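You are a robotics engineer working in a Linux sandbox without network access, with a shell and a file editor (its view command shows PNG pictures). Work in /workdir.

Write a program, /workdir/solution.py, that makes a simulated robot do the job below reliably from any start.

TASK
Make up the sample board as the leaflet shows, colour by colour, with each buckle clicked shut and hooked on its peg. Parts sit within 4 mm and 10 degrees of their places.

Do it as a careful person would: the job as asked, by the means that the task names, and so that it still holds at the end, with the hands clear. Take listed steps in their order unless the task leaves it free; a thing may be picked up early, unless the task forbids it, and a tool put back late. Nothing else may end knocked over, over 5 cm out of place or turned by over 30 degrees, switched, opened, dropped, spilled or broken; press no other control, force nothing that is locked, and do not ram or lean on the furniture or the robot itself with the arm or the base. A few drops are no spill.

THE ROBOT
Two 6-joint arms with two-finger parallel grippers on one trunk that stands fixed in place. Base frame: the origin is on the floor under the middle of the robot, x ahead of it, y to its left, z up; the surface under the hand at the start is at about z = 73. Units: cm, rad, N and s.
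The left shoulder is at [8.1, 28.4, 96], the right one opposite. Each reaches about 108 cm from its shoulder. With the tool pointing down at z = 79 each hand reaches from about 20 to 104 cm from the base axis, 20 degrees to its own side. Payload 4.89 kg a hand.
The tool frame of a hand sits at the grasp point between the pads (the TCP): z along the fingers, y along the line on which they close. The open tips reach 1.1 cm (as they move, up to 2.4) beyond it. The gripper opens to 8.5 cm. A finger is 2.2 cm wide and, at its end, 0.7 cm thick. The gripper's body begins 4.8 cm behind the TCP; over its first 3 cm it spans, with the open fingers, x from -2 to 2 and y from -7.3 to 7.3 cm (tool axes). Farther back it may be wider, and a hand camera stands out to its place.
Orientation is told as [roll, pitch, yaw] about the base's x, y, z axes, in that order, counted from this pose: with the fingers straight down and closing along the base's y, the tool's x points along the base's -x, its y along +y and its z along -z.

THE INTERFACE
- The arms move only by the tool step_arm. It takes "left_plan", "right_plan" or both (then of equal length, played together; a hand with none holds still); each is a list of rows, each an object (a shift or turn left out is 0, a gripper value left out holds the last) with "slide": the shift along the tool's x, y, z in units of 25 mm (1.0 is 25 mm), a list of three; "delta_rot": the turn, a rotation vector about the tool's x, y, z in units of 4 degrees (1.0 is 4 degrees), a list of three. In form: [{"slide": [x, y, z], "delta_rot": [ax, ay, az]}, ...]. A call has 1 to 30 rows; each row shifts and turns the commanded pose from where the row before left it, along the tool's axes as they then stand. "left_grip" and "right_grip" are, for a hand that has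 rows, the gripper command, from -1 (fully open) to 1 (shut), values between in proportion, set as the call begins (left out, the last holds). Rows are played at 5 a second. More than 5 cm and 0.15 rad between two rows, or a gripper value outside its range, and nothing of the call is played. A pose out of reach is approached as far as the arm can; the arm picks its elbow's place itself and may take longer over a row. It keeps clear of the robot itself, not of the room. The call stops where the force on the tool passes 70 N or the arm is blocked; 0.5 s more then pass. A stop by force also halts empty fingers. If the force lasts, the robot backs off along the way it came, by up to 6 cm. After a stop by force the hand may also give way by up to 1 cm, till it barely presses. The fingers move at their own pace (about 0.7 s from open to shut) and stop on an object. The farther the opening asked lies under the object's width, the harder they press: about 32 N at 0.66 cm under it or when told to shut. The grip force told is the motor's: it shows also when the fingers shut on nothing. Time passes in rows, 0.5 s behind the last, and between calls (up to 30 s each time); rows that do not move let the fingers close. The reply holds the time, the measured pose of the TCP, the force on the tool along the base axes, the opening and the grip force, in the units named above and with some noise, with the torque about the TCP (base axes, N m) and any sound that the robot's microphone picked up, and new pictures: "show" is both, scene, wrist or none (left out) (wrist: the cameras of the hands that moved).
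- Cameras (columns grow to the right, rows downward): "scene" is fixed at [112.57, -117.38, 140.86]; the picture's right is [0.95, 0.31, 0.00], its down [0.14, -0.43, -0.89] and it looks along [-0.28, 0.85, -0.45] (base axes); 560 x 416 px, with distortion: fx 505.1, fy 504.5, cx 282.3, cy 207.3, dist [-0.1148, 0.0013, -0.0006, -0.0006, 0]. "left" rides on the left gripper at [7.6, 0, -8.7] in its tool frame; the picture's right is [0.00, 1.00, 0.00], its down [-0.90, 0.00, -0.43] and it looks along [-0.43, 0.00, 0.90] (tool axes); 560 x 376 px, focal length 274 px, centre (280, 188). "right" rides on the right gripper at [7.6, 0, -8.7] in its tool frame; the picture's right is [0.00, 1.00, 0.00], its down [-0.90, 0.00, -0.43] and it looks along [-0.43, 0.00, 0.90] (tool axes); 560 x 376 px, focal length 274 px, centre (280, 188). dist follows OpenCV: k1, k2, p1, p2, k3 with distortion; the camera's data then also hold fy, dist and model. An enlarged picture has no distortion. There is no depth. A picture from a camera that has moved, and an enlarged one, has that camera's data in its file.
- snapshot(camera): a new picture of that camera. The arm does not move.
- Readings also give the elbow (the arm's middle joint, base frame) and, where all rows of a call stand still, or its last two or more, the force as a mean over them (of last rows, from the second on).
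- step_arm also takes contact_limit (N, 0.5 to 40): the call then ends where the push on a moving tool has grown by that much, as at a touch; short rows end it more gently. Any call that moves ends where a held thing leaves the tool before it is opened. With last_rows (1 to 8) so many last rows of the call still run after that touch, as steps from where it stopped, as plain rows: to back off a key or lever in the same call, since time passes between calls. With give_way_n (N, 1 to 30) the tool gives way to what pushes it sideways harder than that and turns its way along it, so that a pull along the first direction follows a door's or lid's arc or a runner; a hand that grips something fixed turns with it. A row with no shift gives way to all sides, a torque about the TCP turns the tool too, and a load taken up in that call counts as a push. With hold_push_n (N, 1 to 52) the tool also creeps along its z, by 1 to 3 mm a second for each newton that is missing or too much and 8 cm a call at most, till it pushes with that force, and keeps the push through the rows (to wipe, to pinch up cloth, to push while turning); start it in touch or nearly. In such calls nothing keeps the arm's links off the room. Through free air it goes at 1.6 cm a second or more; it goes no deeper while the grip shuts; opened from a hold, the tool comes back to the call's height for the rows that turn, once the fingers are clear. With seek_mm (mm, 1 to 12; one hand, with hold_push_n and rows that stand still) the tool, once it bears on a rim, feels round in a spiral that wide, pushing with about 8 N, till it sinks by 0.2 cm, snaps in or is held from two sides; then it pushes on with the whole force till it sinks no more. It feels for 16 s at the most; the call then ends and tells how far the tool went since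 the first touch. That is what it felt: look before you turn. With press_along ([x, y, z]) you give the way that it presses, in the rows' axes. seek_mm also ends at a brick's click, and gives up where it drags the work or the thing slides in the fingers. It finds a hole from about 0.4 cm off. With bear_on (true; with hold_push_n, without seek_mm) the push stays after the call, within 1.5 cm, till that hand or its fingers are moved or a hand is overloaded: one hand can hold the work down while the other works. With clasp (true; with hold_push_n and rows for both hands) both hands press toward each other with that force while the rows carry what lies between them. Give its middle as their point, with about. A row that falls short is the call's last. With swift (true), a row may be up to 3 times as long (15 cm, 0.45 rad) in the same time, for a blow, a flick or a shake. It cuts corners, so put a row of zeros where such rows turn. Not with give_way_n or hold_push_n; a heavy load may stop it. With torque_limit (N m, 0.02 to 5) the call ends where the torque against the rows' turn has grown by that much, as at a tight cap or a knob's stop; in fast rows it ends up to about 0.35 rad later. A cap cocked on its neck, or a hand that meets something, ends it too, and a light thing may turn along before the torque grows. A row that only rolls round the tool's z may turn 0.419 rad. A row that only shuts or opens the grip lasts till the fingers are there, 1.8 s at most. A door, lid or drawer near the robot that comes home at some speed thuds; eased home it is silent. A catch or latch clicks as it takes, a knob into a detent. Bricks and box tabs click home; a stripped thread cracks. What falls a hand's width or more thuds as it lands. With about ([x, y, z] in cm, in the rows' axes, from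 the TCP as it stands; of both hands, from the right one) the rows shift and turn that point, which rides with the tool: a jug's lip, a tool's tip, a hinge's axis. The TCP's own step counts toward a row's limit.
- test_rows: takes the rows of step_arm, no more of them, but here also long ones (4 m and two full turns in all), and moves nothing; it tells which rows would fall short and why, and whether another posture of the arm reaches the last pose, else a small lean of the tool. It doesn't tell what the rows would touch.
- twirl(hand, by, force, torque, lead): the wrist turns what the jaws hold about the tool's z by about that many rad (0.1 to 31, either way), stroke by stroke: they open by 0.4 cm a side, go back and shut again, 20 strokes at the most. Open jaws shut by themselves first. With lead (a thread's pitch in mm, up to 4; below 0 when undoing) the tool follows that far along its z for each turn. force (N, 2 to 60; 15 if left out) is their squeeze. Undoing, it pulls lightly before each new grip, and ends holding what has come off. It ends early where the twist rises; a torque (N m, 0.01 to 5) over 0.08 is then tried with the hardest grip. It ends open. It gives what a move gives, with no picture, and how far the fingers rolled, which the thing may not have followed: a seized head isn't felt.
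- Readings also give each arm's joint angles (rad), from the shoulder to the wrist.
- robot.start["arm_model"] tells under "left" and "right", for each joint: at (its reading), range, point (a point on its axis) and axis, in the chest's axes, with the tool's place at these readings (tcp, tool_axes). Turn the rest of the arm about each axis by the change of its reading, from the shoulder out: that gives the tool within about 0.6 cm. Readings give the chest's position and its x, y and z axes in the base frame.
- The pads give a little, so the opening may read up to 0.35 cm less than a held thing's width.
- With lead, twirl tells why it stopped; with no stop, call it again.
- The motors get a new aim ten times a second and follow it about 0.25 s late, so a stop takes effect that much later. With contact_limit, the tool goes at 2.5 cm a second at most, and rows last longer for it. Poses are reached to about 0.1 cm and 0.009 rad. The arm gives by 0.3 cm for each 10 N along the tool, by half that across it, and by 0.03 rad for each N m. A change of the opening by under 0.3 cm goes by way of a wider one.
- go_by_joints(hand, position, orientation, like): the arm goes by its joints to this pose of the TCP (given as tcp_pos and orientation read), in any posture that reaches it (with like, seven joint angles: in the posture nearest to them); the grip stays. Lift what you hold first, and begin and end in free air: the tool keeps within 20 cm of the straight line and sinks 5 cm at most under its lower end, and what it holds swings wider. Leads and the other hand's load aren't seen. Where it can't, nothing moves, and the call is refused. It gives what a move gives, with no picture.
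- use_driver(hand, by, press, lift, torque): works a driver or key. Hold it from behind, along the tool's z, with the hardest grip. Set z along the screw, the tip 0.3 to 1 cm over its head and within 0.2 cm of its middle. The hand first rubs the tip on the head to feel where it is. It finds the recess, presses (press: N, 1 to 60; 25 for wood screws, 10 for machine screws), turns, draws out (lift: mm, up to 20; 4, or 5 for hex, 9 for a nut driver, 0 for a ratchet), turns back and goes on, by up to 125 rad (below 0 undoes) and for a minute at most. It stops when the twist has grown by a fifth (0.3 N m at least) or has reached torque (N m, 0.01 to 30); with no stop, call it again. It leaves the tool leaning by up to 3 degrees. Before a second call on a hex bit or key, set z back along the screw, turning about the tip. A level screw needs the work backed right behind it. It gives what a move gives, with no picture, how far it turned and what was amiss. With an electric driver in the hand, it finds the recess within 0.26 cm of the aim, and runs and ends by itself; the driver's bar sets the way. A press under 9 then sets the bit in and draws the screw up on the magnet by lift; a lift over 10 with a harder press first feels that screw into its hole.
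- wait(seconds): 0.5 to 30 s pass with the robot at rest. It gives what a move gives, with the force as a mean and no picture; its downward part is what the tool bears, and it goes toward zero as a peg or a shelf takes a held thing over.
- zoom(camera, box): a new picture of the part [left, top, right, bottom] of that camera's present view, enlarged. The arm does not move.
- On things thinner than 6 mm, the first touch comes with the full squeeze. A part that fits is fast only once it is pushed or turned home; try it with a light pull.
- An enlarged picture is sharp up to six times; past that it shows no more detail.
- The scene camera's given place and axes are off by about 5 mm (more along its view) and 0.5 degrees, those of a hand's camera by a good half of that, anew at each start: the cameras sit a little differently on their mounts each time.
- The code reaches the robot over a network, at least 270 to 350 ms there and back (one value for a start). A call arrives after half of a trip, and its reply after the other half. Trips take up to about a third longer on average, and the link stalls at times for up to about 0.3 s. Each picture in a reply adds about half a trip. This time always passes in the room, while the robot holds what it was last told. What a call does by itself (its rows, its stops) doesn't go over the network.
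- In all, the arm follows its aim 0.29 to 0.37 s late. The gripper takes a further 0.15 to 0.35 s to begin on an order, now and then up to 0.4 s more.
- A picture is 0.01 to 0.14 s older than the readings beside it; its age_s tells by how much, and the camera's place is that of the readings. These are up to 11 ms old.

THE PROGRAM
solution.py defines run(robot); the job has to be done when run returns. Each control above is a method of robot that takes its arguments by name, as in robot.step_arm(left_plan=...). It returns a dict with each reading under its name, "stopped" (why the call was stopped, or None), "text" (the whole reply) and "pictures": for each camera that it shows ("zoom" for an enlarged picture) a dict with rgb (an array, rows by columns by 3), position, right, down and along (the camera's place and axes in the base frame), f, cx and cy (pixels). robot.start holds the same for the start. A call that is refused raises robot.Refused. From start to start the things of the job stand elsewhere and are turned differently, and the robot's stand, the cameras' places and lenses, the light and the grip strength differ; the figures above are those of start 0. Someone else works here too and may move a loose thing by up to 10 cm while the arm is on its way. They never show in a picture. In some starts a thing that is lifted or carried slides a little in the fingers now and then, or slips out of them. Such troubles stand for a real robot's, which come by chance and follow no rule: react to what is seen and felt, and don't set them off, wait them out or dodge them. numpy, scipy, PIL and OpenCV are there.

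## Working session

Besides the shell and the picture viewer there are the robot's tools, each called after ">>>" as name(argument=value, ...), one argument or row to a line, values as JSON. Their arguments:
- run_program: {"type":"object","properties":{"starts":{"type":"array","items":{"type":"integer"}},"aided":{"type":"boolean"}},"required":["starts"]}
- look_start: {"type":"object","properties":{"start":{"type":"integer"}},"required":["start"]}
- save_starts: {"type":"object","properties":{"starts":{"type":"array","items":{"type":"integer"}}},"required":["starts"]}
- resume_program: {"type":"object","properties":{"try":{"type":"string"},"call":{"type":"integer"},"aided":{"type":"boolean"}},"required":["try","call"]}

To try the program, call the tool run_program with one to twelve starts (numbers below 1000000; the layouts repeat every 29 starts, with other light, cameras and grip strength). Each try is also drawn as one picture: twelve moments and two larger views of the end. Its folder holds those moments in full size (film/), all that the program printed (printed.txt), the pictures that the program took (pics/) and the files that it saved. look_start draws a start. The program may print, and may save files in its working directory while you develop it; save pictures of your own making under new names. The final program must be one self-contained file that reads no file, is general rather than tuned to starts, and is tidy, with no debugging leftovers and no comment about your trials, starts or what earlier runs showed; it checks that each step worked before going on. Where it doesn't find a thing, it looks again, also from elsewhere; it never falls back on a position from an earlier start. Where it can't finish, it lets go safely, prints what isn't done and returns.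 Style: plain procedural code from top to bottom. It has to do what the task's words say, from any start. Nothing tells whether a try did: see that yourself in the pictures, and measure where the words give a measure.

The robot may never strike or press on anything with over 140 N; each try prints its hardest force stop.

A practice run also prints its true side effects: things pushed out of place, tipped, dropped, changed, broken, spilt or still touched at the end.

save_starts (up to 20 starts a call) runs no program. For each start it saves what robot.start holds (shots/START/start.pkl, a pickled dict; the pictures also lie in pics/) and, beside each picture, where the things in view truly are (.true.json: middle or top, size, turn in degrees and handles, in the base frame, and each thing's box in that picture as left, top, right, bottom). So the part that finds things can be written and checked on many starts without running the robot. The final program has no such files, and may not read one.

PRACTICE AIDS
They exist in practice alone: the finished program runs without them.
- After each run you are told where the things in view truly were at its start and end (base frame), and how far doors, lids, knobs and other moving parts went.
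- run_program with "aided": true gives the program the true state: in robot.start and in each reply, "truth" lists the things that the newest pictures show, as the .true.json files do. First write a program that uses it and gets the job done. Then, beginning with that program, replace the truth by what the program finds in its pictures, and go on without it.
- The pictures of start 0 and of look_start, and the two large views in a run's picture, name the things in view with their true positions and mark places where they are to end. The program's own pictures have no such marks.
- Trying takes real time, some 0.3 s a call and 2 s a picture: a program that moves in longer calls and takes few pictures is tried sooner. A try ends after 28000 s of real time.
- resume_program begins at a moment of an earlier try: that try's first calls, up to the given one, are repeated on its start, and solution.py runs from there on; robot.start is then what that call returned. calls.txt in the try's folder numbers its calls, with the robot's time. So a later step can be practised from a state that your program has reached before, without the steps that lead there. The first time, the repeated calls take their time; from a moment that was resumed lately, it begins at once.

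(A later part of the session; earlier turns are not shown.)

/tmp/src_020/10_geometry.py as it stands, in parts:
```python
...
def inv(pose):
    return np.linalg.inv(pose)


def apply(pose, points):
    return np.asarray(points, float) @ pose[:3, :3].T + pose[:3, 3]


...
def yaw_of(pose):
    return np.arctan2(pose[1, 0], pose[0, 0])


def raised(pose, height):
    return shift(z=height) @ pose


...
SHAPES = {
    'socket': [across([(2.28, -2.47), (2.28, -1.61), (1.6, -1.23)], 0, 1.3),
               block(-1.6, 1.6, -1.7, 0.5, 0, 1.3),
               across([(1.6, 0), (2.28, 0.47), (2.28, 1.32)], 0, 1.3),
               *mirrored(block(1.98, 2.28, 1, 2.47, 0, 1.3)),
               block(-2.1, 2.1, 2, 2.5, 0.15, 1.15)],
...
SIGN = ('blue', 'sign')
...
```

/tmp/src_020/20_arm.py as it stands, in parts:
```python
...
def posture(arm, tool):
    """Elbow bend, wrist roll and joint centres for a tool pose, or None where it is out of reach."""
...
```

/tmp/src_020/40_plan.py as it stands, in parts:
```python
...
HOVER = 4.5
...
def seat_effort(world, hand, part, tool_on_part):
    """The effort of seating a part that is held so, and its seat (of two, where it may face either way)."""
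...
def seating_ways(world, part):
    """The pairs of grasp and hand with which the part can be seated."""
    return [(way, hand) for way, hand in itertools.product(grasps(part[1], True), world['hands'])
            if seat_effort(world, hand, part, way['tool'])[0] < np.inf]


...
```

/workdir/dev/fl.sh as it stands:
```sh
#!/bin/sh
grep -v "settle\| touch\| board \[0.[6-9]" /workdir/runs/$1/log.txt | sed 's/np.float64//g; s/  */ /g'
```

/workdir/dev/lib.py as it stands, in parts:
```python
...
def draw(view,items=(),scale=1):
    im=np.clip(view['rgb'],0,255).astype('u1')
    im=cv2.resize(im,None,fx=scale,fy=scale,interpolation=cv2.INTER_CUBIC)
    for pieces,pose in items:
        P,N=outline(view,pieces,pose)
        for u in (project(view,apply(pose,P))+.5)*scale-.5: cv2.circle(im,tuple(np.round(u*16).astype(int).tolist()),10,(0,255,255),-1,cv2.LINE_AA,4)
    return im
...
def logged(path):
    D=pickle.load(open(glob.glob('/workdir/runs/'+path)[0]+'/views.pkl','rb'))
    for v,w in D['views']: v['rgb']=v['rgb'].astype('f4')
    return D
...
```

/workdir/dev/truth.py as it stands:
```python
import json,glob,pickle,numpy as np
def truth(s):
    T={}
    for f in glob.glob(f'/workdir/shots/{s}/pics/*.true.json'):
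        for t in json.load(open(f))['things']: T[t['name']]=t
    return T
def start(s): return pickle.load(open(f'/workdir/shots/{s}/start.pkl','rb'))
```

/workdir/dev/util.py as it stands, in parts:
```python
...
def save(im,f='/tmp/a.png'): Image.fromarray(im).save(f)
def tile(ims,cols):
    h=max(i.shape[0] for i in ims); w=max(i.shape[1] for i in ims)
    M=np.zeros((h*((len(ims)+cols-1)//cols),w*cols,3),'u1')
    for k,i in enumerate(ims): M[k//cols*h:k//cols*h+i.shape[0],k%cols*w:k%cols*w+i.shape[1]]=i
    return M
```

>>> run_program(
  starts=[2,8,17,19,27,10,6,9,11,12,14,15],
  aided=true,
)

```text
start 2: the program ran to its end; ended at 936 s after 425 calls; force stops 0; side effects: none; picture: runs/020_start2/film.png
truly, at the start (base frame, cm): sample board middle [76.7, -13.2, 74.2], turned -36.0 degrees; red buckle socket middle [100.1, -38.0, 73.6], turned -30.0 degrees; red cord toggle middle [56.4, -14.3, 74.7], turned -38.0 degrees; yellow buckle socket middle [67.1, 9.8, 73.6], turned -32.0 degrees; yellow cord toggle middle [85.6, -46.4, 74.7], turned 42.0 degrees; green buckle socket middle [97.6, -25.6, 73.6], turned -83.0 degrees; green cord toggle middle [68.8, -34.6, 74.7], turned -76.0 degrees; black buckle socket middle [57.4, 14.2, 73.6], turned -13.0 degrees; black cord toggle middle [46.6, 0.9, 74.7], turned 29.0 degrees; blue sign middle [73.5, 16.3, 76.5], turned -3.0 degrees; red buckle clip middle [57.6, 1.1, 73.6], turned -62.0 degrees; yellow buckle clip middle [89.6, -32.8, 73.6], turned -43.0 degrees; green buckle clip middle [48.8, -8.3, 73.6], turned -64.0 degrees; black buckle clip middle [80.5, -41.1, 73.6], turned -86.0 degrees; sign rest middle [73.5, 16.3, 73.7], turned -3.0 degrees; green webbing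 roll middle [77.3, 31.3, 76.7], turned 45.0 degrees
truly, at the end (base frame, cm): sample board middle [77.0, -13.0, 74.2], turned -36.0 degrees; red buckle socket middle [68.2, -6.8, 74.8], turned -35.0 degrees; red cord toggle middle [70.9, -2.9, 75.9], turned -37.0 degrees; yellow buckle socket middle [74.0, -11.0, 74.9], turned -36.0 degrees; yellow cord toggle middle [76.7, -7.2, 75.9], turned 144.0 degrees; green buckle socket middle [79.9, -15.3, 74.9], turned -36.0 degrees; green cord toggle middle [82.6, -11.4, 75.9], turned -37.0 degrees; black buckle socket middle [85.7, -19.5, 74.9], turned -36.0 degrees; black cord toggle middle [88.4, -15.5, 75.9], turned -36.0 degrees; blue sign middle [81.4, -6.8, 77.2], turned -36.0 degrees; red buckle clip middle [66.9, -8.6, 74.8], turned -35.0 degrees; yellow buckle clip middle [72.7, -12.8, 74.9], turned -36.0 degrees; green buckle clip middle [78.6, -17.1, 74.9], turned -36.0 degrees; black buckle clip middle [84.4, -21.3, 74.9], turned -36.0 degrees
The board is made up.

start 8: the program ran to its end; ended at 824 s after 392 calls; force stops 0; side effects: none; picture: runs/020_start8/film.png
truly, at the start (base frame, cm): sample board middle [84.6, -9.9, 74.2], turned -50.0 degrees; red buckle socket middle [108.8, -33.2, 73.6], turned -49.0 degrees; red cord toggle middle [55.9, -4.8, 74.7], turned 107.0 degrees; yellow buckle socket middle [73.6, 11.0, 73.6], turned -50.0 degrees; yellow cord toggle middle [71.4, -18.3, 74.7], turned 64.0 degrees; green buckle socket middle [107.9, -20.4, 73.6], turned -24.0 degrees; green cord toggle middle [72.9, -24.4, 74.7], turned -149.0 degrees; black buckle socket middle [58.8, 11.9, 73.6], turned -8.0 degrees; black cord toggle middle [93.9, -0.4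, 74.7], turned -71.0 degrees; blue sign middle [69.7, 19.2, 76.5], turned 6.0 degrees; red buckle clip middle [66.8, 3.8, 73.6], turned -58.0 degrees; yellow buckle clip middle [99.7, -27.6, 73.6], turned -67.0 degrees; green buckle clip middle [62.5, -10.3, 73.6], turned -40.0 degrees; black buckle clip middle [95.0, -36.6, 73.6], turned -54.0 degrees; sign rest middle [69.7, 19.2, 73.7], turned 6.0 degrees; green webbing roll middle [87.9, 34.8, 76.7], turned 45.0 degrees
truly, at the end (base frame, cm): sample board middle [84.9, -9.7, 74.2], turned -50.0 degrees; red buckle socket middle [77.8, -1.6, 74.9], turned -49.0 degrees; red cord toggle middle [81.4, 1.6, 75.9], turned 129.0 degrees; yellow buckle socket middle [82.5, -7.1, 74.9], turned -50.0 degrees; yellow cord toggle middle [86.1, -4.0, 75.9], turned 131.0 degrees; green buckle socket middle [87.1, -12.6, 74.9], turned -50.0 degrees; green cord toggle middle [90.8, -9.5, 75.9], turned 130.0 degrees; black buckle socket middle [91.7, -18.1, 74.9], turned -50.0 degrees; black cord toggle middle [95.5, -15.0, 75.9], turned -51.0 degrees; blue sign middle [90.7, -4.9, 77.2], turned -50.0 degrees; red buckle clip middle [76.1, -3.1, 74.9], turned -49.0 degrees; yellow buckle clip middle [80.8, -8.5, 74.9], turned -50.0 degrees; green buckle clip middle [85.4, -14.1, 74.9], turned -50.0 degrees; black buckle clip middle [90.0, -19.5, 74.9], turned -50.0 degrees
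The board is made up.

start 17: the program ran to its end; ended at 1085 s after 482 calls; force stops 0; side effects: none; picture: runs/020_start17/film.png
truly, at the start (base frame, cm): sample board middle [87.0, -13.2, 74.2], turned -129.0 degrees; red buckle socket middle [108.6, -27.0, 73.6], turned -62.0 degrees; red cord toggle middle [66.0, -12.5, 74.7], turned 53.0 degrees; yellow buckle socket middle [71.9, 15.0, 73.6], turned -52.0 degrees; yellow cord toggle middle [99.8, -34.2, 74.7], turned -135.0 degrees; green buckle socket middle [104.3, -21.1, 73.6], turned -39.0 degrees; green cord toggle middle [85.0, 7.2, 74.7], turned -77.0 degrees; black buckle socket middle [62.8, 20.3, 73.6], turned -48.0 degrees; black cord toggle middle [56.5, -0.4, 74.7], turned 86.0 degrees; blue sign middle [71.8, 29.1, 76.5], turned 53.0 degrees; red buckle clip middle [65.9, -4.9, 73.6], turned -47.0 degrees; yellow buckle clip middle [97.7, -25.1, 73.6], turned -50.0 degrees; green buckle clip middle [62.4, 4.0, 73.6], turned -38.0 degrees; black buckle clip middle [90.2, -34.4, 73.6], turned -76.0 degrees; green webbing roll middle [84.4, 38.4, 76.7], turned 45.0 degrees; sign rest middle [71.8, 29.1, 73.7], turned 53.0 degrees
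truly, at the end (base frame, cm): sample board middle [87.3, -13.4, 74.2], turned -130.0 degrees; red buckle socket middle [94.0, -5.0, 74.8], turned -130.0 degrees; red cord toggle middle [97.6, -8.0, 75.9], turned 50.0 degrees; yellow buckle socket middle [89.4, -10.4, 74.9], turned -129.0 degrees; yellow cord toggle middle [93.1, -13.6, 75.9], turned -128.0 degrees; green buckle socket middle [84.8, -16.0, 74.8], turned -129.0 degrees; green cord toggle middle [88.5, -19.2, 75.9], turned -130.0 degrees; black buckle socket middle [80.3, -21.6, 74.9], turned -130.0 degrees; black cord toggle middle [83.9, -24.7, 75.9], turned 51.0 degrees; blue sign middle [93.1, -18.3, 77.2], turned 51.0 degrees; red buckle clip middle [92.3, -3.6, 74.8], turned -130.0 degrees; yellow buckle clip middle [87.7, -9.0, 74.9], turned -129.0 degrees; green buckle clip middle [83.1, -14.6, 74.8], turned -129.0 degrees; black buckle clip middle [78.6, -20.2, 74.9], turned -130.0 degrees
the yellow socket does not go into its place
the black clip is not where it should be
The board is made up.

start 19: the program ran to its end; ended at 1690 s after 709 calls; force stops 0; side effects: none; picture: runs/020_start19/film.png
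truly, at the start (base frame, cm): sample board middle [87.7, -12.4, 74.2], turned -86.0 degrees; red buckle socket middle [86.6, -44.2, 73.6], turned -82.0 degrees; red cord toggle middle [66.6, -29.8, 74.7], turned 124.0 degrees; yellow buckle socket middle [94.1, 8.0, 73.6], turned -103.0 degrees; yellow cord toggle middle [73.9, -23.7, 74.7], turned 4.0 degrees; green buckle socket middle [95.8, -39.3, 73.6], turned -91.0 degrees; green cord toggle middle [73.2, -8.1, 74.7], turned -34.0 degrees; black buckle socket middle [78.9, 20.9, 73.6], turned -84.0 degrees; black cord toggle middle [65.5, -6.9, 74.7], turned -180.0 degrees; blue sign middle [93.4, 16.0, 76.5], turned -28.0 degrees; red buckle clip middle [69.5, -1.4, 73.6], turned -80.0 degrees; yellow buckle clip middle [82.5, -35.4, 73.6], turned -105.0 degrees; green buckle clip middle [77.7, 10.2, 73.6], turned -62.0 degrees; black buckle clip middle [72.7, -42.5, 73.6], turned -107.0 degrees; sign rest middle [93.4, 16.0, 73.7], turned -28.0 degrees
truly, at the end (base frame, cm): sample board middle [88.2, -12.4, 74.2], turned -85.0 degrees; red buckle socket middle [87.1, -1.6, 74.8], turned -85.0 degrees; red cord toggle middle [91.9, -1.3, 75.9], turned 94.0 degrees; yellow buckle socket middle [87.7, -8.9, 74.8], turned -85.0 degrees; yellow cord toggle middle [92.5, -8.5, 75.9], turned -85.0 degrees; green buckle socket middle [88.3, -16.1, 74.9], turned -85.0 degrees; green cord toggle middle [93.1, -15.6, 75.9], turned -86.0 degrees; black buckle socket middle [89.0, -23.1, 74.8], turned -85.0 degrees; black cord toggle middle [93.7, -22.8, 75.9], turned 95.0 degrees; blue sign middle [75.5, 13.9, 76.0], turned -120.0 degrees; red buckle clip middle [84.9, -1.8, 74.8], turned -85.0 degrees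; yellow buckle clip middle [85.5, -9.1, 74.8], turned -85.0 degrees; green buckle clip middle [86.1, -16.2, 74.9], turned -85.0 degrees; black buckle clip middle [86.8, -23.3, 74.8], turned -85.0 degrees
the blue sign cannot be seated as it is held
the blue sign cannot be seated as it is held
the blue sign cannot be seated as it is held
the blue sign cannot be seated as it is held
the blue sign cannot be seated as it is held
Not done: blue sign

start 27: the program ran to its end; ended at 1063 s after 478 calls; force stops 0; side effects: none; picture: runs/020_start27/film.png
truly, at the start (base frame, cm): sample board middle [84.0, -10.3, 74.2], turned -43.0 degrees; red buckle socket middle [96.8, -39.5, 73.6], turned -52.0 degrees; red cord toggle middle [82.4, -31.7, 74.7], turned 51.0 degrees; yellow buckle socket middle [69.0, 16.9, 73.6], turned -69.0 degrees; yellow cord toggle middle [103.3, -35.2, 74.7], turned 112.0 degrees; green buckle socket middle [108.2, -19.8, 73.6], turned -45.0 degrees; green cord toggle middle [63.4, -15.6, 74.7], turned 62.0 degrees; black buckle socket middle [61.7, 21.7, 73.6], turned -36.0 degrees; black cord toggle middle [48.3, 7.3, 74.7], turned -67.0 degrees; blue sign middle [78.3, 28.4, 76.5], turned -1.0 degrees; red buckle clip middle [65.0, 6.5, 73.6], turned -68.0 degrees; yellow buckle clip middle [99.9, -23.2, 73.6], turned -32.0 degrees; green buckle clip middle [59.5, -6.7, 73.6], turned -42.0 degrees; black buckle clip middle [92.8, -32.2, 73.6], turned -37.0 degrees; sign rest middle [78.3, 28.4, 73.7], turned -1.0 degrees; green webbing roll middle [84.4, 38.4, 76.7], turned 45.0 degrees
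truly, at the end (base frame, cm): sample board middle [84.2, -10.1, 74.2], turned -43.0 degrees; red buckle socket middle [76.3, -2.8, 74.9], turned -43.0 degrees; red cord toggle middle [79.5, 0.7, 75.9], turned 138.0 degrees; yellow buckle socket middle [81.5, -7.7, 74.8], turned -44.0 degrees; yellow cord toggle middle [84.7, -4.3, 75.9], turned 136.0 degrees; green buckle socket middle [86.7, -12.7, 74.8], turned -43.0 degrees; green cord toggle middle [90.0, -9.2, 75.9], turned 135.0 degrees; black buckle socket middle [92.0, -17.6, 74.9], turned -44.0 degrees; black cord toggle middle [95.2, -14.1, 75.9], turned -44.0 degrees; blue sign middle [89.5, -4.5, 77.2], turned -44.0 degrees; red buckle clip middle [74.7, -4.4, 74.9], turned -43.0 degrees; yellow buckle clip middle [80.0, -9.3, 74.8], turned -44.0 degrees; green buckle clip middle [85.2, -14.3, 74.8], turned -43.0 degrees; black buckle clip middle [90.5, -19.2, 74.9], turned -44.0 degrees
The board is made up.

start 10: the program ran to its end; ended at 1094 s after 520 calls; force stops 0; side effects: none; picture: runs/020_start10/film.png
truly, at the start (base frame, cm): sample board middle [87.9, -7.5, 74.2], turned 141.0 degrees; red buckle socket middle [110.6, -30.8, 73.6], turned -42.0 degrees; red cord toggle middle [87.7, -36.9, 74.7], turned -170.0 degrees; yellow buckle socket middle [73.1, 9.8, 73.6], turned -29.0 degrees; yellow cord toggle middle [102.6, -40.0, 74.7], turned 78.0 degrees; green buckle socket middle [108.4, -17.3, 73.6], turned -17.0 degrees; green cord toggle middle [75.6, -22.6, 74.7], turned 65.0 degrees; black buckle socket middle [65.9, 13.9, 73.6], turned -5.0 degrees; black cord toggle middle [90.5, -30.2, 74.7], turned 122.0 degrees; blue sign middle [77.3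, 22.1, 76.5], turned -8.0 degrees; red buckle clip middle [69.9, -11.6, 73.6], turned -49.0 degrees; yellow buckle clip middle [103.4, -27.0, 73.6], turned -23.0 degrees; green buckle clip middle [61.7, -1.9, 73.6], turned -31.0 degrees; black buckle clip middle [96.1, -35.8, 73.6], turned -34.0 degrees; sign rest middle [77.3, 22.1, 73.7], turned -8.0 degrees; green webbing roll middle [87.9, 34.9, 76.7], turned 45.0 degrees
truly, at the end (base frame, cm): sample board middle [87.6, -7.8, 74.2], turned 140.0 degrees; red buckle socket middle [96.1, -14.6, 74.9], turned 140.0 degrees; red cord toggle middle [93.0, -18.2, 75.9], turned -41.0 degrees; yellow buckle socket middle [90.4, -10.0, 74.9], turned 140.0 degrees; yellow cord toggle middle [87.4, -13.6, 75.9], turned 140.0 degrees; green buckle socket middle [85.0, -5.3, 74.8], turned 140.0 degrees; green cord toggle middle [81.9, -8.9, 75.9], turned -40.0 degrees; black buckle socket middle [79.4, -0.7, 74.8], turned 140.0 degrees; black cord toggle middle [76.3, -4.4, 75.9], turned 138.0 degrees; blue sign middle [82.7, -13.6, 77.2], turned -40.0 degrees; red buckle clip middle [97.5, -12.9, 74.9], turned 140.0 degrees; yellow buckle clip middle [91.9, -8.2, 74.9], turned 140.0 degrees; green buckle clip middle [86.4, -3.6, 74.8], turned 140.0 degrees; black buckle clip middle [80.9, 1.0, 74.8], turned 140.0 degrees
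the red socket lies otherwise than thought
the green toggle is not where it should be
The board is made up.

start 6: the program ran to its end; ended at 912 s after 431 calls; force stops 0; side effects: none; picture: runs/020_start6/film.png
truly, at the start (base frame, cm): sample board middle [74.7, 45.5, 74.2], turned -3.0 degrees; red buckle socket middle [105.1, 47.9, 73.6], turned -15.0 degrees; red cord toggle middle [91.1, 25.1, 74.7], turned 144.0 degrees; yellow buckle socket middle [52.1, 50.0, 73.6], turned 12.0 degrees; yellow cord toggle middle [75.5, 58.0, 74.7], turned 139.0 degrees; green buckle socket middle [98.5, 55.8, 73.6], turned -17.0 degrees; green cord toggle middle [55.9, 26.0, 74.7], turned -75.0 degrees; black buckle socket middle [39.1, 43.4, 73.6], turned 41.0 degrees; black cord toggle middle [79.3, 25.9, 74.7], turned -80.0 degrees; blue sign middle [38.8, 54.7, 76.5], turned 60.0 degrees; red buckle clip middle [50.4, 40.5, 73.6], turned 10.0 degrees; yellow buckle clip middle [97.1, 39.1, 73.6], turned 0.0 degrees; green buckle clip middle [46.9, 30.1, 73.6], turned -16.0 degrees; black buckle clip middle [98.5, 28.1, 73.6], turned -4.0 degrees; sign rest middle [38.8, 54.7, 73.7], turned 60.0 degrees; green webbing roll middle [42.5, 76.8, 76.7], turned 90.0 degrees
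truly, at the end (base frame, cm): sample board middle [74.7, 45.9, 74.2], turned -3.0 degrees; red buckle socket middle [63.9, 46.2, 74.8], turned -3.0 degrees; red cord toggle middle [64.1, 51.0, 75.9], turned 177.0 degrees; yellow buckle socket middle [71.1, 45.9, 74.8], turned -3.0 degrees; yellow cord toggle middle [71.3, 50.6, 75.9], turned 176.0 degrees; green buckle socket middle [78.3, 45.5, 74.9], turned -3.0 degrees; green cord toggle middle [78.5, 50.3, 75.9], turned -3.0 degrees; black buckle socket middle [85.4, 45.2, 74.8], turned -3.0 degrees; black cord toggle middle [85.7, 49.9, 75.9], turned -4.0 degrees; blue sign middle [75.1, 53.4, 77.2], turned -3.0 degrees; red buckle clip middle [63.8, 44.0, 74.8], turned -3.0 degrees; yellow buckle clip middle [71.0, 43.7, 74.8], turned -3.0 degrees; green buckle clip middle [78.2, 43.2, 74.9], turned -3.0 degrees; black buckle clip middle [85.3, 42.9, 74.8], turned -3.0 degrees; sign rest middle [38.9, 54.6, 73.7], turned 60.0 degrees; green webbing roll middle [42.5, 76.8, 76.7], turned 90.0 degrees
stopped in row 7 (left hand): the held thing left the tool; the commanded pose is now the measured one
the blue sign has slipped out of the fingers
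The board is made up.

start 9: the program ran to its end; ended at 1093 s after 515 calls; force stops 0; side effects: none; picture: runs/020_start9/film.png
truly, at the start (base frame, cm): sample board middle [87.3, -11.7, 74.2], turned -38.0 degrees; red buckle socket middle [109.6, -38.5, 73.6], turned -51.0 degrees; red cord toggle middle [89.3, -41.3, 74.7], turned -82.0 degrees; yellow buckle socket middle [72.3, 9.0, 73.6], turned -32.0 degrees; yellow cord toggle middle [107.8, -18.3, 74.7], turned -122.0 degrees; green buckle socket middle [107.7, -29.5, 73.6], turned -30.0 degrees; green cord toggle middle [73.8, -20.1, 74.7], turned 161.0 degrees; black buckle socket middle [64.6, 1.2, 73.6], turned -59.0 degrees; black cord toggle middle [55.9, -12.5, 74.7], turned 102.0 degrees; blue sign middle [75.6, 17.3, 76.5], turned -19.0 degrees; red buckle clip middle [65.1, -11.9, 73.6], turned -61.0 degrees; yellow buckle clip middle [97.1, -32.5, 73.6], turned -40.0 degrees; green buckle clip middle [55.1, -1.5, 73.6], turned -23.0 degrees; black buckle clip middle [82.6, -29.9, 73.6], turned -48.0 degrees; sign rest middle [75.6, 17.3, 73.7], turned -19.0 degrees; green webbing roll middle [84.4, 31.3, 76.7], turned 45.0 degrees
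truly, at the end (base frame, cm): sample board middle [87.4, -11.5, 74.2], turned -38.0 degrees; red buckle socket middle [78.8, -5.0, 74.8], turned -38.0 degrees; red cord toggle middle [81.6, -1.3, 75.9], turned 142.0 degrees; yellow buckle socket middle [84.4, -9.3, 74.9], turned -38.0 degrees; yellow cord toggle middle [87.4, -5.7, 75.9], turned -38.0 degrees; green buckle socket middle [90.2, -13.8, 74.9], turned -38.0 degrees; green cord toggle middle [93.0, -10.1, 75.9], turned 140.0 degrees; black buckle socket middle [95.9, -18.2, 74.9], turned -38.0 degrees; black cord toggle middle [98.7, -14.5, 75.9], turned 142.0 degrees; blue sign middle [92.0, -5.5, 77.2], turned -38.0 degrees; red buckle clip middle [77.5, -6.8, 74.8], turned -38.0 degrees; yellow buckle clip middle [83.0, -11.1, 74.9], turned -38.0 degrees; green buckle clip middle [88.8, -15.6, 74.9], turned -38.0 degrees; black buckle clip middle [94.5, -20.0, 74.9], turned -38.0 degrees
the black socket does not go into its place
the blue sign does not go into its place
The board is made up.

start 11: the program ran to its end; ended at 957 s after 436 calls; force stops 0; side effects: none; picture: runs/020_start11/film.png
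truly, at the start (base frame, cm): sample board middle [85.0, -5.0, 74.2], turned -46.0 degrees; red buckle socket middle [110.9, -26.7, 73.6], turned -16.0 degrees; red cord toggle middle [101.7, -15.8, 74.7], turned 136.0 degrees; yellow buckle socket middle [71.4, 18.2, 73.6], turned -29.0 degrees; yellow cord toggle middle [80.3, -24.4, 74.7], turned -56.0 degrees; green buckle socket middle [107.6, -19.3, 73.6], turned -50.0 degrees; green cord toggle middle [74.0, -16.8, 74.7], turned -35.0 degrees; black buckle socket middle [64.5, 22.0, 73.6], turned -23.0 degrees; black cord toggle middle [69.8, -13.7, 74.7], turned 131.0 degrees; blue sign middle [78.6, 25.4, 76.5], turned 0.0 degrees; red buckle clip middle [65.3, 7.0, 73.6], turned -48.0 degrees; yellow buckle clip middle [97.4, -24.1, 73.6], turned -38.0 degrees; green buckle clip middle [60.4, -7.8, 73.6], turned -46.0 degrees; black buckle clip middle [94.9, -34.1, 73.6], turned -73.0 degrees; sign rest middle [78.6, 25.4, 73.7], turned 0.0 degrees; green webbing roll middle [84.4, 38.4, 76.7], turned 45.0 degrees
truly, at the end (base frame, cm): sample board middle [85.3, -4.8, 74.2], turned -45.0 degrees; red buckle socket middle [114.2, -25.7, 73.6], turned -20.0 degrees; red cord toggle middle [81.0, 6.2, 75.9], turned 133.0 degrees; yellow buckle socket middle [82.7, -2.3, 74.9], turned -45.0 degrees; yellow cord toggle middle [86.1, 1.0, 75.9], turned -47.0 degrees; green buckle socket middle [87.7, -7.4, 74.9], turned -45.0 degrees; green cord toggle middle [91.1, -4.1, 75.9], turned -47.0 degrees; black buckle socket middle [92.8, -12.6, 74.9], turned -45.0 degrees; black cord toggle middle [96.2, -9.3, 75.9], turned 135.0 degrees; blue sign middle [90.7, 0.5, 77.2], turned 135.0 degrees; red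 buckle clip middle [65.3, 7.0, 73.6], turned -48.0 degrees; yellow buckle clip middle [81.1, -3.9, 74.9], turned -45.0 degrees; green buckle clip middle [86.1, -9.0, 74.9], turned -45.0 degrees; black buckle clip middle [91.2, -14.2, 74.9], turned -45.0 degrees
the fingers did not close on the red socket
the fingers did not close on the red socket
no hand can take: red socket
no hand can take: red socket
stopped in row 7 (left hand): the held thing left the tool; the commanded pose is now the measured one
the blue sign has slipped out of the fingers
Not done: red socket, red clip

start 12: the program ran to its end; ended at 957 s after 459 calls; force stops 0; side effects: none; picture: runs/020_start12/film.png
truly, at the start (base frame, cm): sample board middle [83.8, -14.9, 74.2], turned -41.0 degrees; red buckle socket middle [111.3, -33.3, 73.6], turned -16.0 degrees; red cord toggle middle [62.2, -10.8, 74.7], turned -129.0 degrees; yellow buckle socket middle [68.0, 6.1, 73.6], turned -44.0 degrees; yellow cord toggle middle [92.8, -50.6, 74.7], turned 41.0 degrees; green buckle socket middle [108.0, -23.4, 73.6], turned -58.0 degrees; green cord toggle middle [69.8, -20.0, 74.7], turned 113.0 degrees; black buckle socket middle [56.4, 7.2, 73.6], turned -36.0 degrees; black cord toggle middle [77.3, -33.4, 74.7], turned -162.0 degrees; blue sign middle [68.0, 19.6, 76.5], turned -1.0 degrees; red buckle clip middle [64.3, -1.3, 73.6], turned -41.0 degrees; yellow buckle clip middle [99.2, -30.4, 73.6], turned -42.0 degrees; green buckle clip middle [55.0, -5.8, 73.6], turned -39.0 degrees; black buckle clip middle [90.1, -40.6, 73.6], turned -44.0 degrees; sign rest middle [68.0, 19.6, 73.7], turned -1.0 degrees; green webbing roll middle [84.4, 31.3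, 76.7], turned 45.0 degrees
truly, at the end (base frame, cm): sample board middle [84.0, -14.7, 74.2], turned -41.0 degrees; red buckle socket middle [75.8, -7.8, 74.8], turned -40.0 degrees; red cord toggle middle [78.9, -4.1, 75.9], turned 139.0 degrees; yellow buckle socket middle [81.2, -12.5, 74.9], turned -41.0 degrees; yellow cord toggle middle [84.2, -8.9, 75.9], turned 140.0 degrees; green buckle socket middle [86.5, -17.1, 74.9], turned -41.0 degrees; green cord toggle middle [89.8, -13.6, 75.9], turned 138.0 degrees; black buckle socket middle [92.1, -21.9, 74.8], turned -41.0 degrees; black cord toggle middle [95.1, -18.2, 75.9], turned -44.0 degrees; blue sign middle [89.0, -8.9, 77.2], turned -41.0 degrees; red buckle clip middle [74.3, -9.5, 74.8], turned -40.0 degrees; yellow buckle clip middle [79.8, -14.2, 74.9], turned -41.0 degrees; green buckle clip middle [85.1, -18.8, 74.9], turned -41.0 degrees; black buckle clip middle [90.7, -23.6, 74.8], turned -41.0 degrees
the fingers did not close on the red socket
The board is made up.

start 14: the program ran to its end; ended at 1252 s after 621 calls; force stops 0; side effects: none; picture: runs/020_start14/film.png
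truly, at the start (base frame, cm): sample board middle [88.9, -11.5, 74.2], turned -47.0 degrees; red buckle socket middle [105.7, -35.6, 73.6], turned -35.0 degrees; red cord toggle middle [72.2, -28.2, 74.7], turned -55.0 degrees; yellow buckle socket middle [67.2, 2.7, 73.6], turned -21.0 degrees; yellow cord toggle middle [95.2, -50.0, 74.7], turned 85.0 degrees; green buckle socket middle [106.7, -22.5, 73.6], turned -66.0 degrees; green cord toggle middle [72.3, -14.1, 74.7], turned 94.0 degrees; black buckle socket middle [58.8, 6.4, 73.6], turned -37.0 degrees; black cord toggle middle [65.0, -22.5, 74.7], turned -165.0 degrees; blue sign middle [73.9, 21.3, 76.5], turned 33.0 degrees; red buckle clip middle [66.2, -11.6, 73.6], turned -63.0 degrees; yellow buckle clip middle [99.4, -29.5, 73.6], turned -31.0 degrees; green buckle clip middle [60.4, -4.2, 73.6], turned -75.0 degrees; black buckle clip middle [90.3, -38.2, 73.6], turned -46.0 degrees; sign rest middle [73.9, 21.3, 73.7], turned 33.0 degrees; green webbing roll middle [84.4, 31.3, 76.7], turned 45.0 degrees
truly, at the end (base frame, cm): sample board middle [89.1, -11.3, 74.2], turned -47.0 degrees; red buckle socket middle [81.7, -3.6, 74.8], turned -47.0 degrees; red cord toggle middle [85.2, -0.3, 75.9], turned -49.0 degrees; yellow buckle socket middle [86.6, -8.8, 74.9], turned -47.0 degrees; yellow cord toggle middle [90.1, -5.5, 75.9], turned 133.0 degrees; green buckle socket middle [91.4, -14.0, 74.9], turned -47.0 degrees; green cord toggle middle [95.0, -10.8, 75.9], turned 132.0 degrees; black buckle socket middle [96.3, -19.4, 74.8], turned -47.0 degrees; black cord toggle middle [99.9, -16.1, 75.9], turned 133.0 degrees; blue sign middle [94.7, -6.1, 77.2], turned -47.0 degrees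; red buckle clip middle [80.1, -5.1, 74.8], turned -47.0 degrees; yellow buckle clip middle [85.0, -10.3, 74.9], turned -47.0 degrees; green buckle clip middle [89.8, -15.5, 74.9], turned -47.0 degrees; black buckle clip middle [94.7, -20.9, 74.8], turned -47.0 degrees
the red clip does not go into its place
the black clip is not where it should be
the yellow toggle does not go into its place
the black toggle does not go into its place
The board is made up.

start 15: the program ran to its end; ended at 1236 s after 590 calls; force stops 0; side effects: none; picture: runs/020_start15/film.png
truly, at the start (base frame, cm): sample board middle [80.3, -10.6, 74.2], turned -60.0 degrees; red buckle socket middle [103.2, -36.9, 73.6], turned -38.0 degrees; red cord toggle middle [86.4, -40.4, 74.7], turned -123.0 degrees; yellow buckle socket middle [69.4, 15.7, 73.6], turned -56.0 degrees; yellow cord toggle middle [69.8, -23.7, 74.7], turned -156.0 degrees; green buckle socket middle [101.9, -21.1, 73.6], turned -33.0 degrees; green cord toggle middle [49.3, 8.5, 74.7], turned -122.0 degrees; black buckle socket middle [60.4, 13.5, 73.6], turned -27.0 degrees; black cord toggle middle [50.8, -7.5, 74.7], turned -52.0 degrees; blue sign middle [64.2, 23.6, 76.5], turned 3.0 degrees; red buckle clip middle [62.2, 4.3, 73.6], turned -60.0 degrees; yellow buckle clip middle [96.6, -27.9, 73.6], turned -36.0 degrees; green buckle clip middle [52.7, -0.5, 73.6], turned -64.0 degrees; black buckle clip middle [88.3, -33.3, 73.6], turned -68.0 degrees; green webbing roll middle [80.8, 34.8, 76.7], turned 45.0 degrees; black webbing roll middle [80.5, 35.2, 74.2], turned 45.0 degrees
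truly, at the end (base frame, cm): sample board middle [80.5, -10.5, 74.2], turned -60.0 degrees; red buckle socket middle [74.9, -1.3, 74.8], turned -60.0 degrees; red cord toggle middle [79.2, 1.1, 75.9], turned -60.0 degrees; yellow buckle socket middle [78.6, -7.4, 74.9], turned -60.0 degrees; yellow cord toggle middle [82.7, -5.0, 75.9], turned 120.0 degrees; green buckle socket middle [82.2, -13.7, 74.8], turned -60.0 degrees; green cord toggle middle [86.3, -11.3, 75.9], turned 120.0 degrees; black buckle socket middle [85.8, -19.9, 74.9], turned -60.0 degrees; black cord toggle middle [90.0, -17.5, 75.9], turned 119.0 degrees; blue sign middle [87.1, -6.8, 77.2], turned -60.0 degrees; red buckle clip middle [73.0, -2.5, 74.8], turned -60.0 degrees; yellow buckle clip middle [76.7, -8.5, 74.9], turned -60.0 degrees; green buckle clip middle [80.3, -14.8, 74.8], turned -60.0 degrees; black buckle clip middle [83.9, -21.1, 74.9], turned -60.0 degrees
the yellow socket does not go into its place
the yellow socket does not go into its place
the black toggle does not go into its place
The board is made up.
```

```bash
cd /workdir; dev/fl.sh 020_start11 | head -70 | cut -c1-230
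```

```text
 8.3 c4 v0 leaflet [99.04 4.56] 0.8
 31.8 c16 v4 cal right 0.015 [84.98 -5.06] -45.77
 66.4 c30 v8 cal left 0.012 [85.01 -5.05] -45.85
 83.4 c35 v9 scan ['red socket', 'yellow clip', 'red toggle', 'green socket']
 93.8 c38 v10 scan ['yellow toggle', 'black clip']
 100.8 c41 v11 confirm black clip [0.8] err [ 0.03 -0. 0.05] yaw -0 tilt 90/0
 106.7 c44 v12 scan ['black toggle', 'green toggle', 'green clip']
 113.4 c47 v13 confirm black toggle [0.9] err [ 0.03 -0.04 0. ] yaw 0 tilt 0/0
 118.8 c50 v14 scan ['red clip']
 134.3 c54 v15 scan ['blue sign', 'black socket', 'yellow socket']
 141.6 c57 v16 confirm black socket [0.81, 0.45, 0.56] err [-0.02 0.08 0.05] yaw -0 tilt 90/0
 141.6 c57 v16 PLAN ('yellow socket', 'left', 'cost 0.0 lean 0', False) 0.2s
 150.9 c62 v17 part yellow socket [0.93, 0.55, 0.58] moved [ 0. -0.03] err [-0.03 0.01 0.05] yaw -0 tilt 90/0
 167.9 c70 v18 grip err [ 0.03 -0.04 -0.03] yaw 0 tilt 90/0
 176.5 c73 v18 fit_in True [ 0.04 -0.05 0.01]
 183.2 c78 v19 part yellow socket [0.77] moved [-0. -0.01] err [ 0.05 -0.03 0.06] yaw -0 tilt 90/0
 183.2 c78 v19 SEATED yellow socket [ 0.01 -0.01] -0.3
 183.2 c78 v19 PLAN ('black socket', 'right', 'cost 0.3 lean 10', False) 0.1s
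 206.9 c86 v20 part black socket [0.91] moved [-0.01 -0.1 ] err [-0.03 -0.02 0.05] yaw -0 tilt 90/0
 225.0 c94 v21 grip err [-0.02 -0.03 0.06] yaw 0 tilt 90/0
 231.8 c96 v21 fit_in True [0.05 0.03 0.03]
 238.6 c101 v22 part black socket [0.76] moved [ 0. -0.06] err [-0.03 -0.03 0.06] yaw 0 tilt 90/0
 238.6 c101 v22 SEATED black socket [ 0.04 -0.04] 0.2
 238.6 c101 v22 PLAN ('green socket', 'right', 'cost 1.8 lean 45', False) 0.1s
 252.6 c107 v23 part green socket [0.94, 0.44, 0.67] moved [-0.03 0.02] err [0.04 0.05 0.05] yaw 0 tilt 90/0
 268.1 c114 v24 grip err [0.02 0. 0.07] yaw 0 tilt 90/0
 274.9 c116 v24 fit_in True [0.06 0.01 0. ]
 281.6 c121 v25 part green socket [0.84] moved [0.05 0.03] err [ 0.01 -0.02 0.06] yaw -0 tilt 90/0
 281.6 c121 v25 SEATED green socket [0.01 0.05] -0.2
 281.6 c121 v25 PLAN ('red socket', 'right', 'cost 2.2 lean 40', array([64.4 , 19.89])) 0.9s
 296.2 c127 v26 part red socket [0.85, 0.52, 0.6] moved [-0.15 0.03] err [-0.1 0.02 0.05] yaw -0 tilt 90/0
 311.8 c134 v26 TROUBLE pick the fingers did not close on the red socket
 315.8 c137 v27 scan ['red socket err [ 0.06 -0.02 0.05] yaw -0 tilt 90/0']
 328.1 c143 v29 confirm red socket [0.84, 0.5, 0.48, 0.79, 0.55, 0.58, 'A0.86'] err [-0.02 -0.03 0.05] yaw 0 tilt 90/0
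 328.1 c143 v29 PLAN ('red socket', 'right', 'cost 3.6 lean 50', array([64.4 , 19.89])) 0.6s
 333.3 c145 v29 fingers 7.16 0.0 [-0.7 -0.7 0.2]
 341.6 c148 v30 part red socket [0.9] moved [0.02 0.02] err [-0. -0.01 0.05] yaw -0 tilt 90/0
 353.3 c153 v30 fingers 7.16 0.1 [-1.1 -0.3 -1.1]
 355.7 c154 v30 TROUBLE pick the fingers did not close on the red socket
 363.4 c157 v31 scan ['red socket err [-0.01 -0.05 0.05] yaw -0 tilt 90/0']
 376.3 c163 v33 confirm red socket [0.82, 0.5, 0.51, 0.9, 0.46, 0.52, 'A0.88'] err [-0.03 -0.03 0.05] yaw -0 tilt 90/0
 376.3 c163 v33 PLAN None 0.6s
 376.3 c163 v33 TROUBLE advance no hand can take: red socket
 376.3 c163 v33 PLAN None 0.6s
 376.3 c163 v33 TROUBLE advance no hand can take: red socket
 376.3 c163 v33 PLAN ('green clip', 'right', 'cost 0.5 lean 0', False) 0.3s
 389.2 c168 v34 part green clip [0.75] moved [-0.08 -0.03] err [-0.06 -0.01 0.05] yaw -0 tilt 90/0
 410.2 c177 v35 grip err [-0.12 -0.1 0.05] yaw -1 tilt 90/0
 422.3 c182 v35 ! heard: snap [array([-3.1, -2.9, 0.1])]
 425.1 c182 v35 push_in True [0.04 0.17 0.23] [-3.1 -2.9 0.1]
 432.3 c187 v36 part green clip [0.86] moved [-0.01 0.06] err [-0.07 -0.02 -0.04] yaw 0 tilt 90/0
 432.3 c187 v36 SEATED green clip [-0.05 0.04] 0.5
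 432.3 c187 v36 PLAN ('black clip', 'right', 'cost 0.6 lean 0', False) 0.1s
 440.4 c192 v37 part black clip [0.81] moved [-0.03 -0. ] err [ 0.01 -0.01 0.05] yaw -0 tilt 90/0
 456.5 c200 v38 grip err [-0.04 0.03 -0.03] yaw -0 tilt 90/0
 469.7 c204 v38 push_in True [0.04 0.04 0.06] [-1.4 -2.2 -0.9]
 476.5 c209 v39 part black clip [0.86] moved [ 0. -0.06] err [ 0.02 -0. 0.06] yaw -0 tilt 90/0
 476.5 c209 v39 UNSEATED black clip [ 0.05 -0.04] -0.2
 476.5 c209 v39 PINCH black right y -1.44 lean 0
 492.1 c217 v40 ! heard: snap [array([ 0.1, -0.4, 2.5])]
 495.8 c218 v40 fingers 7.72 10.7 [ 0.5 -1. 3.4]
 502.6 c223 v41 part black clip [0.81] moved [0.04 0.06] err [-0.05 0.01 -0.04] yaw 0 tilt 90/0
 502.6 c223 v41 SEATED black clip [0.03 0.03] 0.4
 502.6 c223 v41 PLAN ('yellow clip', 'right', 'cost 0.7 lean 10', False) 0.1s
 512.3 c228 v42 part yellow clip [0.76] moved [-0.07 -0.02] err [ 0.02 -0.02 0.05] yaw 1 tilt 90/0
 527.6 c235 v43 grip err [-0.07 -0.06 0. ] yaw 0 tilt 90/0
 543.1 c242 v43 ! heard: snap [array([-3.6, -3.4, 0.7])]
 546.0 c242 v43 push_in True [-0.02 0.18 0.13] [-3.6 -3.4 0.7]
 553.2 c247 v44 part yellow clip [0.81] moved [-0.01 0.07] err [-0.07 0.03 -0.04] yaw 0 tilt 90/0
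 553.2 c247 v44 SEATED yellow clip [-0.06 0.04] 0.4
```

```bash
cd /workdir && dev/fl.sh 020_start19 | grep -A80 "SEATED black toggle\|SEATED green toggle" | tail -75 | cut -c1-230
```

```text
 791.6 c373 v54 SEATED black toggle [ 0.05 -0.03] -0.4
 791.6 c373 v54 PLAN ('yellow toggle', 'right', 'cost 0.6 lean 10', False) 2.6s
 804.7 c378 v55 part yellow toggle [0.96] moved [-0.06 -0.05] err [-0.07 0.07 0. ] yaw 0 tilt 0/0
 822.3 c386 v56 grip err [0.08 0.04 0.03] yaw 0 tilt 1/0
 829.1 c388 v56 fit_in True [0.07 0.05 0. ]
 839.7 c394 v57 confirm yellow toggle [1.0] err [0.09 0.03 0.01] yaw 0 tilt 0/0
 839.7 c394 v57 SEATED yellow toggle [0.09 0.1 ] 0.2
 839.7 c394 v57 PLAN ('green toggle', 'right', 'cost 0.6 lean 10', False) 1.7s
 849.9 c399 v58 part green toggle [0.96] moved [-0.07 -0.01] err [0.02 0.06 0. ] yaw 0 tilt 0/0
 869.7 c409 v59 grip err [ 0.1 0.06 -0.01] yaw 1 tilt 0/0
 877.8 c412 v59 fit_in True [-0. -0.02 -0.03]
 887.1 c418 v60 confirm green toggle [0.99] err [0.05 0.01 0.01] yaw 1 tilt 0/0
 887.1 c418 v60 SEATED green toggle [0.01 0.01] -0.5
 887.1 c418 v60 PLAN ('red toggle', 'right', 'cost 0.9 lean 20', False) 0.8s
 897.1 c423 v61 part red toggle [0.96] moved [-0.09 0.04] err [ 0.02 0.09 -0. ] yaw 0 tilt 0/0
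 915.8 c432 v62 grip err [0.07 0.02 0.07] yaw 1 tilt 0/0
 929.4 c438 v62 fit_in True [-0.02 0.02 -0.02]
 939.2 c444 v63 confirm red toggle [1.0] err [0.06 0.03 0.01] yaw 1 tilt 0/0
 939.2 c444 v63 SEATED red toggle [0.02 0.09] -0.2
 944.8 c447 v64 confirm blue sign [0.6] err [-0.03 0.04 -0. ] yaw -0 tilt 0/0
 944.8 c447 v64 PLAN ('blue sign', 'left', 'cost 0.9 lean 30', False) 9.1s
 974.3 c454 v65 part blue sign [0.66] moved [-0.01 -0.01] err [-0.04 0.04 -0. ] yaw 0 tilt 0/0
1017.7 c471 v65 HANDOVER to right [69.25 -5.91 87.94]
1056.4 c486 v65 HANDOVER to left [73.92 1.84 87.92]
1056.4 c486 v65 TROUBLE seat_part the blue sign cannot be seated as it is held
1088.8 c500 v67 confirm blue sign [0.63, 0.65, 'A0.69'] err [ 0.03 0.02 -0. ] yaw 0 tilt 0/0
1088.8 c500 v67 PLAN ('blue sign', 'left', 'cost 0.5 lean 0', False) 13.0s
1110.4 c505 v68 part blue sign [0.86] moved [-0.02 -0. ] err [-0.01 0.03 -0. ] yaw 0 tilt 0/1
1154.8 c521 v68 HANDOVER to right [69.3 -6.36 87.55]
1188.9 c533 v68 HANDOVER to left [73.4 1.31 87.78]
1188.9 c533 v68 TROUBLE seat_part the blue sign cannot be seated as it is held
1227.0 c548 v70 confirm blue sign [0.6, 0.63, 'A0.87'] err [ 0.03 0.01 -0.07] yaw 0 tilt 0/1
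1227.0 c548 v70 PLAN ('blue sign', 'right', 'cost 0.5 lean 0', False) 9.8s
1258.0 c555 v71 part blue sign [0.71] moved [ 0.03 -0.01] err [ 0.07 -0. -0.07] yaw 0 tilt 0/1
1299.3 c571 v71 HANDOVER to left [73.93 1.84 87.74]
1332.5 c583 v71 HANDOVER to right [69.61 -5.63 87.7 ]
1332.5 c583 v71 TROUBLE seat_part the blue sign cannot be seated as it is held
1366.5 c597 v73 confirm blue sign [0.74, 0.67, 'A0.82'] err [ 0. -0.01 -0.06] yaw -0 tilt 0/1
1366.5 c597 v73 PLAN ('blue sign', 'left', 'cost 0.5 lean 0', False) 13.2s
1400.0 c604 v74 part blue sign [0.7] moved [-0. -0.03] err [ 0. -0.06 -0.06] yaw 0 tilt 0/1
1440.4 c621 v74 HANDOVER to right [67.06 -4.08 87.46]
1475.7 c633 v74 HANDOVER to left [75.22 -0.87 87.71]
1475.7 c633 v74 TROUBLE seat_part the blue sign cannot be seated as it is held
1509.1 c647 v76 confirm blue sign [0.64, 0.58, 'A0.69'] err [ 0.08 -0.04 -0.09] yaw 1 tilt 0/1
1509.1 c647 v76 PLAN ('blue sign', 'left', 'cost 0.5 lean 0', False) 13.5s
1533.1 c652 v77 part blue sign [0.63] moved [-0.01 -0.01] err [ 0.06 -0.04 -0.09] yaw 0 tilt 0/1
1572.4 c668 v77 HANDOVER to right [67.26 -3.71 87.72]
1606.8 c680 v77 HANDOVER to left [75.19 -0.7 87.58]
1606.8 c680 v77 TROUBLE seat_part the blue sign cannot be seated as it is held
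1622.7 c685 v78 INSPECT [0.97, 0.97, 0.77, 0.76, 0.73, 0.8, 0.79, 0.85, 0.82, 0.91, 0.83, 0.0, 0.88] ['green toggle']
1647.6 c694 v79 confirm green toggle [0.96] err [0.07 0.03 0.01] yaw 1 tilt 0/0
1665.9 c699 v80 INSPECT [0.95, 0.86, 0.9, 0.95, 0.87, 0.84, 0.77, 0.72, 0.79, 0.97, 0.84, 0.86, 0.97] ['yellow socket', 'blue sign']
1677.3 c705 v82 confirm yellow socket [0.95, 0.71, 0.93, 0.94, 0.72, 0.87, 'A0.91'] err [-0.01 -0.01 0.06] yaw 0 tilt 90/0
1682.7 c708 v83 INSPECT [0.9, 0.89, 0.92, 0.93, 0.86, 0.85, 0.79, 0.75, 0.79, 0.93, 0.92, 0.87, 0.98] ['blue sign']
1690.2 c709 v83 END 
red socket [-0.05 0.03 -0.06] yaw 0 tilt 90 
yellow socket [ 0.07 -0.01 -0.06] yaw 0 tilt 90 
green socket [ 0.09 -0.04 0.04] yaw 0 tilt 90 
black socket [-0.07 0.05 -0.06] yaw 0 tilt 90 
red clip [-0.05 0.02 -0.06] yaw 0 tilt 90 
yellow clip [ 0.08 -0.02 -0.06] yaw 0 tilt 90 
green clip [ 0. -0.04 0.04] yaw 0 tilt 90 
black clip [-0.06 0.04 -0.06] yaw 0 tilt 90 
red toggle [ 0.06 0.03 -0.01] yaw -1 tilt 0 
yellow toggle [ 0.09 0. -0.01] yaw 0 tilt 0 
green toggle [ 0.01 -0.02 -0.01] yaw -1 tilt 0 
black toggle [ 0.04 -0.05 -0.01] yaw 0 tilt 0 
blue sign [-27.31 -17.95 -1.21] yaw -35 tilt 0
```

```bash
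cd /workdir && export OMP_NUM_THREADS=1 && sed -n '126,135p;148,155p' runs/020_start11/calls.txt | cut -c1-260; grep -n "red socket" runs/020_start12/log.txt | cut -c1-200; ls runs/020_start11 runs/020_start11/film | head -30; python3 - <<'E'
import sys; sys.path.insert(0,'/workdir/dev')
from lib import *
for run,i in (('020_start11',26),('020_start11',30)):
    D=logged(run); v,w=D['views'][i]; part=('red','socket'); P=w['parts'][part]
    T=raised(v['tool'],-HOVER); rel=inv(P)@T
    print(rel[:3,3],'z',rel[:3,2],'y',rel[:3,1],w['reply']['right_gripper_width'],posture(w['arms']['right'],T)['bend'],P[:3,3],np.degrees(yaw_of(P)))
D=logged('020_start11')
save(tile([draw(D['views'][i][0],[(SHAPES['socket'],D['views'][i][1]['parts'].get(part,np.eye(4)))]) for i in (26,28,30,32)],2))
D=logged('020_start19'); v,w=D['views'][65]; w['hands']
sw=seating_ways(w,SIGN); print(w['hands'],collections.Counter(h for _,h in sw),[(h[0],round(np.degrees(np.arcsin(y['tool'][0,2]))),y['tool'][0,3].round(1),round(seat_effort(w,h,SIGN,y['tool'])[0],1)) for y,h in sw[:40]])
print(apply(inv(w['leaflet']),w['board'][:3,3]),np.degrees(yaw_of(w['leaflet'])),np.degrees(yaw_of(w['board'])))
E
```

```text
126 296.2 s step_arm
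127 296.5 s zoom
128 298.4 s step_arm
129 302.3 s step_arm
130 304.5 s step_arm
131 305.9 s step_arm
132 308.0 s step_arm
133 309.4 s step_arm
134 311.8 s step_arm
135 314.6 s step_arm
148 342.0 s zoom
149 346.0 s step_arm
150 348.4 s step_arm
151 349.8 s step_arm
152 351.9 s step_arm
153 353.3 s step_arm
154 355.7 s step_arm
155 362.2 s step_arm
4:  80.3 c35 v9 scan ['yellow clip', 'green socket', 'red socket']
39: 266.8 c128 v26 PLAN ('red socket', 'right', 'cost 1.9 lean 40', array([57.08,  7.33])) 1.0s
40: 280.6 c134 v27  part red socket [0.9, 0.53, 0.57] moved [-0.11 -0.07] err [-0.11 -0.07  0.05] yaw -0 tilt 90/0
41: 295.9 c141 v27 TROUBLE pick the fingers did not close on the red socket
42: 299.6 c144 v28 scan ['red socket err [-0.05  0.    0.05] yaw -0 tilt 90/0']
43: 311.3 c150 v30 confirm red socket [0.9, 0.46, 0.47, 0.95, 0.39, 0.53, 'A0.90'] err [-0.04 -0.    0.05] yaw 0 tilt 90/0
44: 311.3 c150 v30 PLAN ('red socket', 'right', 'cost 1.7 lean 40', array([57.08,  7.33])) 0.8s
45: 319.9 c155 v31  part red socket [0.91] moved [-0.12 -0.05] err [-0.16 -0.05  0.05] yaw -0 tilt 90/0
47: 350.8 c167 v31 PLAN ('red socket', 'right', 'cost 0.1 lean 0', False) 0.0s
48: 359.5 c172 v32  part red socket [0.96] moved [-0.03  0.05] err [-0.05  0.09  0.05] yaw -1 tilt 90/0
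54: 389.9 c188 v34  part red socket [0.86] moved [ 0.03 -0.03] err [0.01 0.06 0.06] yaw -0 tilt 90/0
55: 389.9 c188 v34 SEATED red socket [ 0.04 -0.01] -0.3
156:red socket [ 0.08  0.01 -0.06] yaw 1 tilt 90 
runs/020_start11:
calls.txt
film
film.png
log.txt
pics
printed.txt
solution.py
views.pkl

runs/020_start11/film:
00_0s.png
01_39s.png
02_65s.png
03_112s.png
04_168s.png
05_217s.png
06_309s.png
07_388s.png
08_533s.png
09_733s.png
10_818s.png
11_957s.png
[-3.193 -0.011  3.06 ] z [ 0.641 -0.    -0.767] y [ 0.  1. -0.] 6.53 0.30126780451060464 [110.952 -26.728  73.   ] -15.97463340410979
[-0.67  -3.984  2.91 ] z [ 0.211  0.735 -0.644] y [ 0.961 -0.277 -0.001] 7.16 0.23986332117575232 [112.671 -25.44   73.   ] -36.9752079181915
['right', 'left'] Counter() []
[  0.099 -13.157   1.21 ] -91.24744770056714 -84.77495158900753
```

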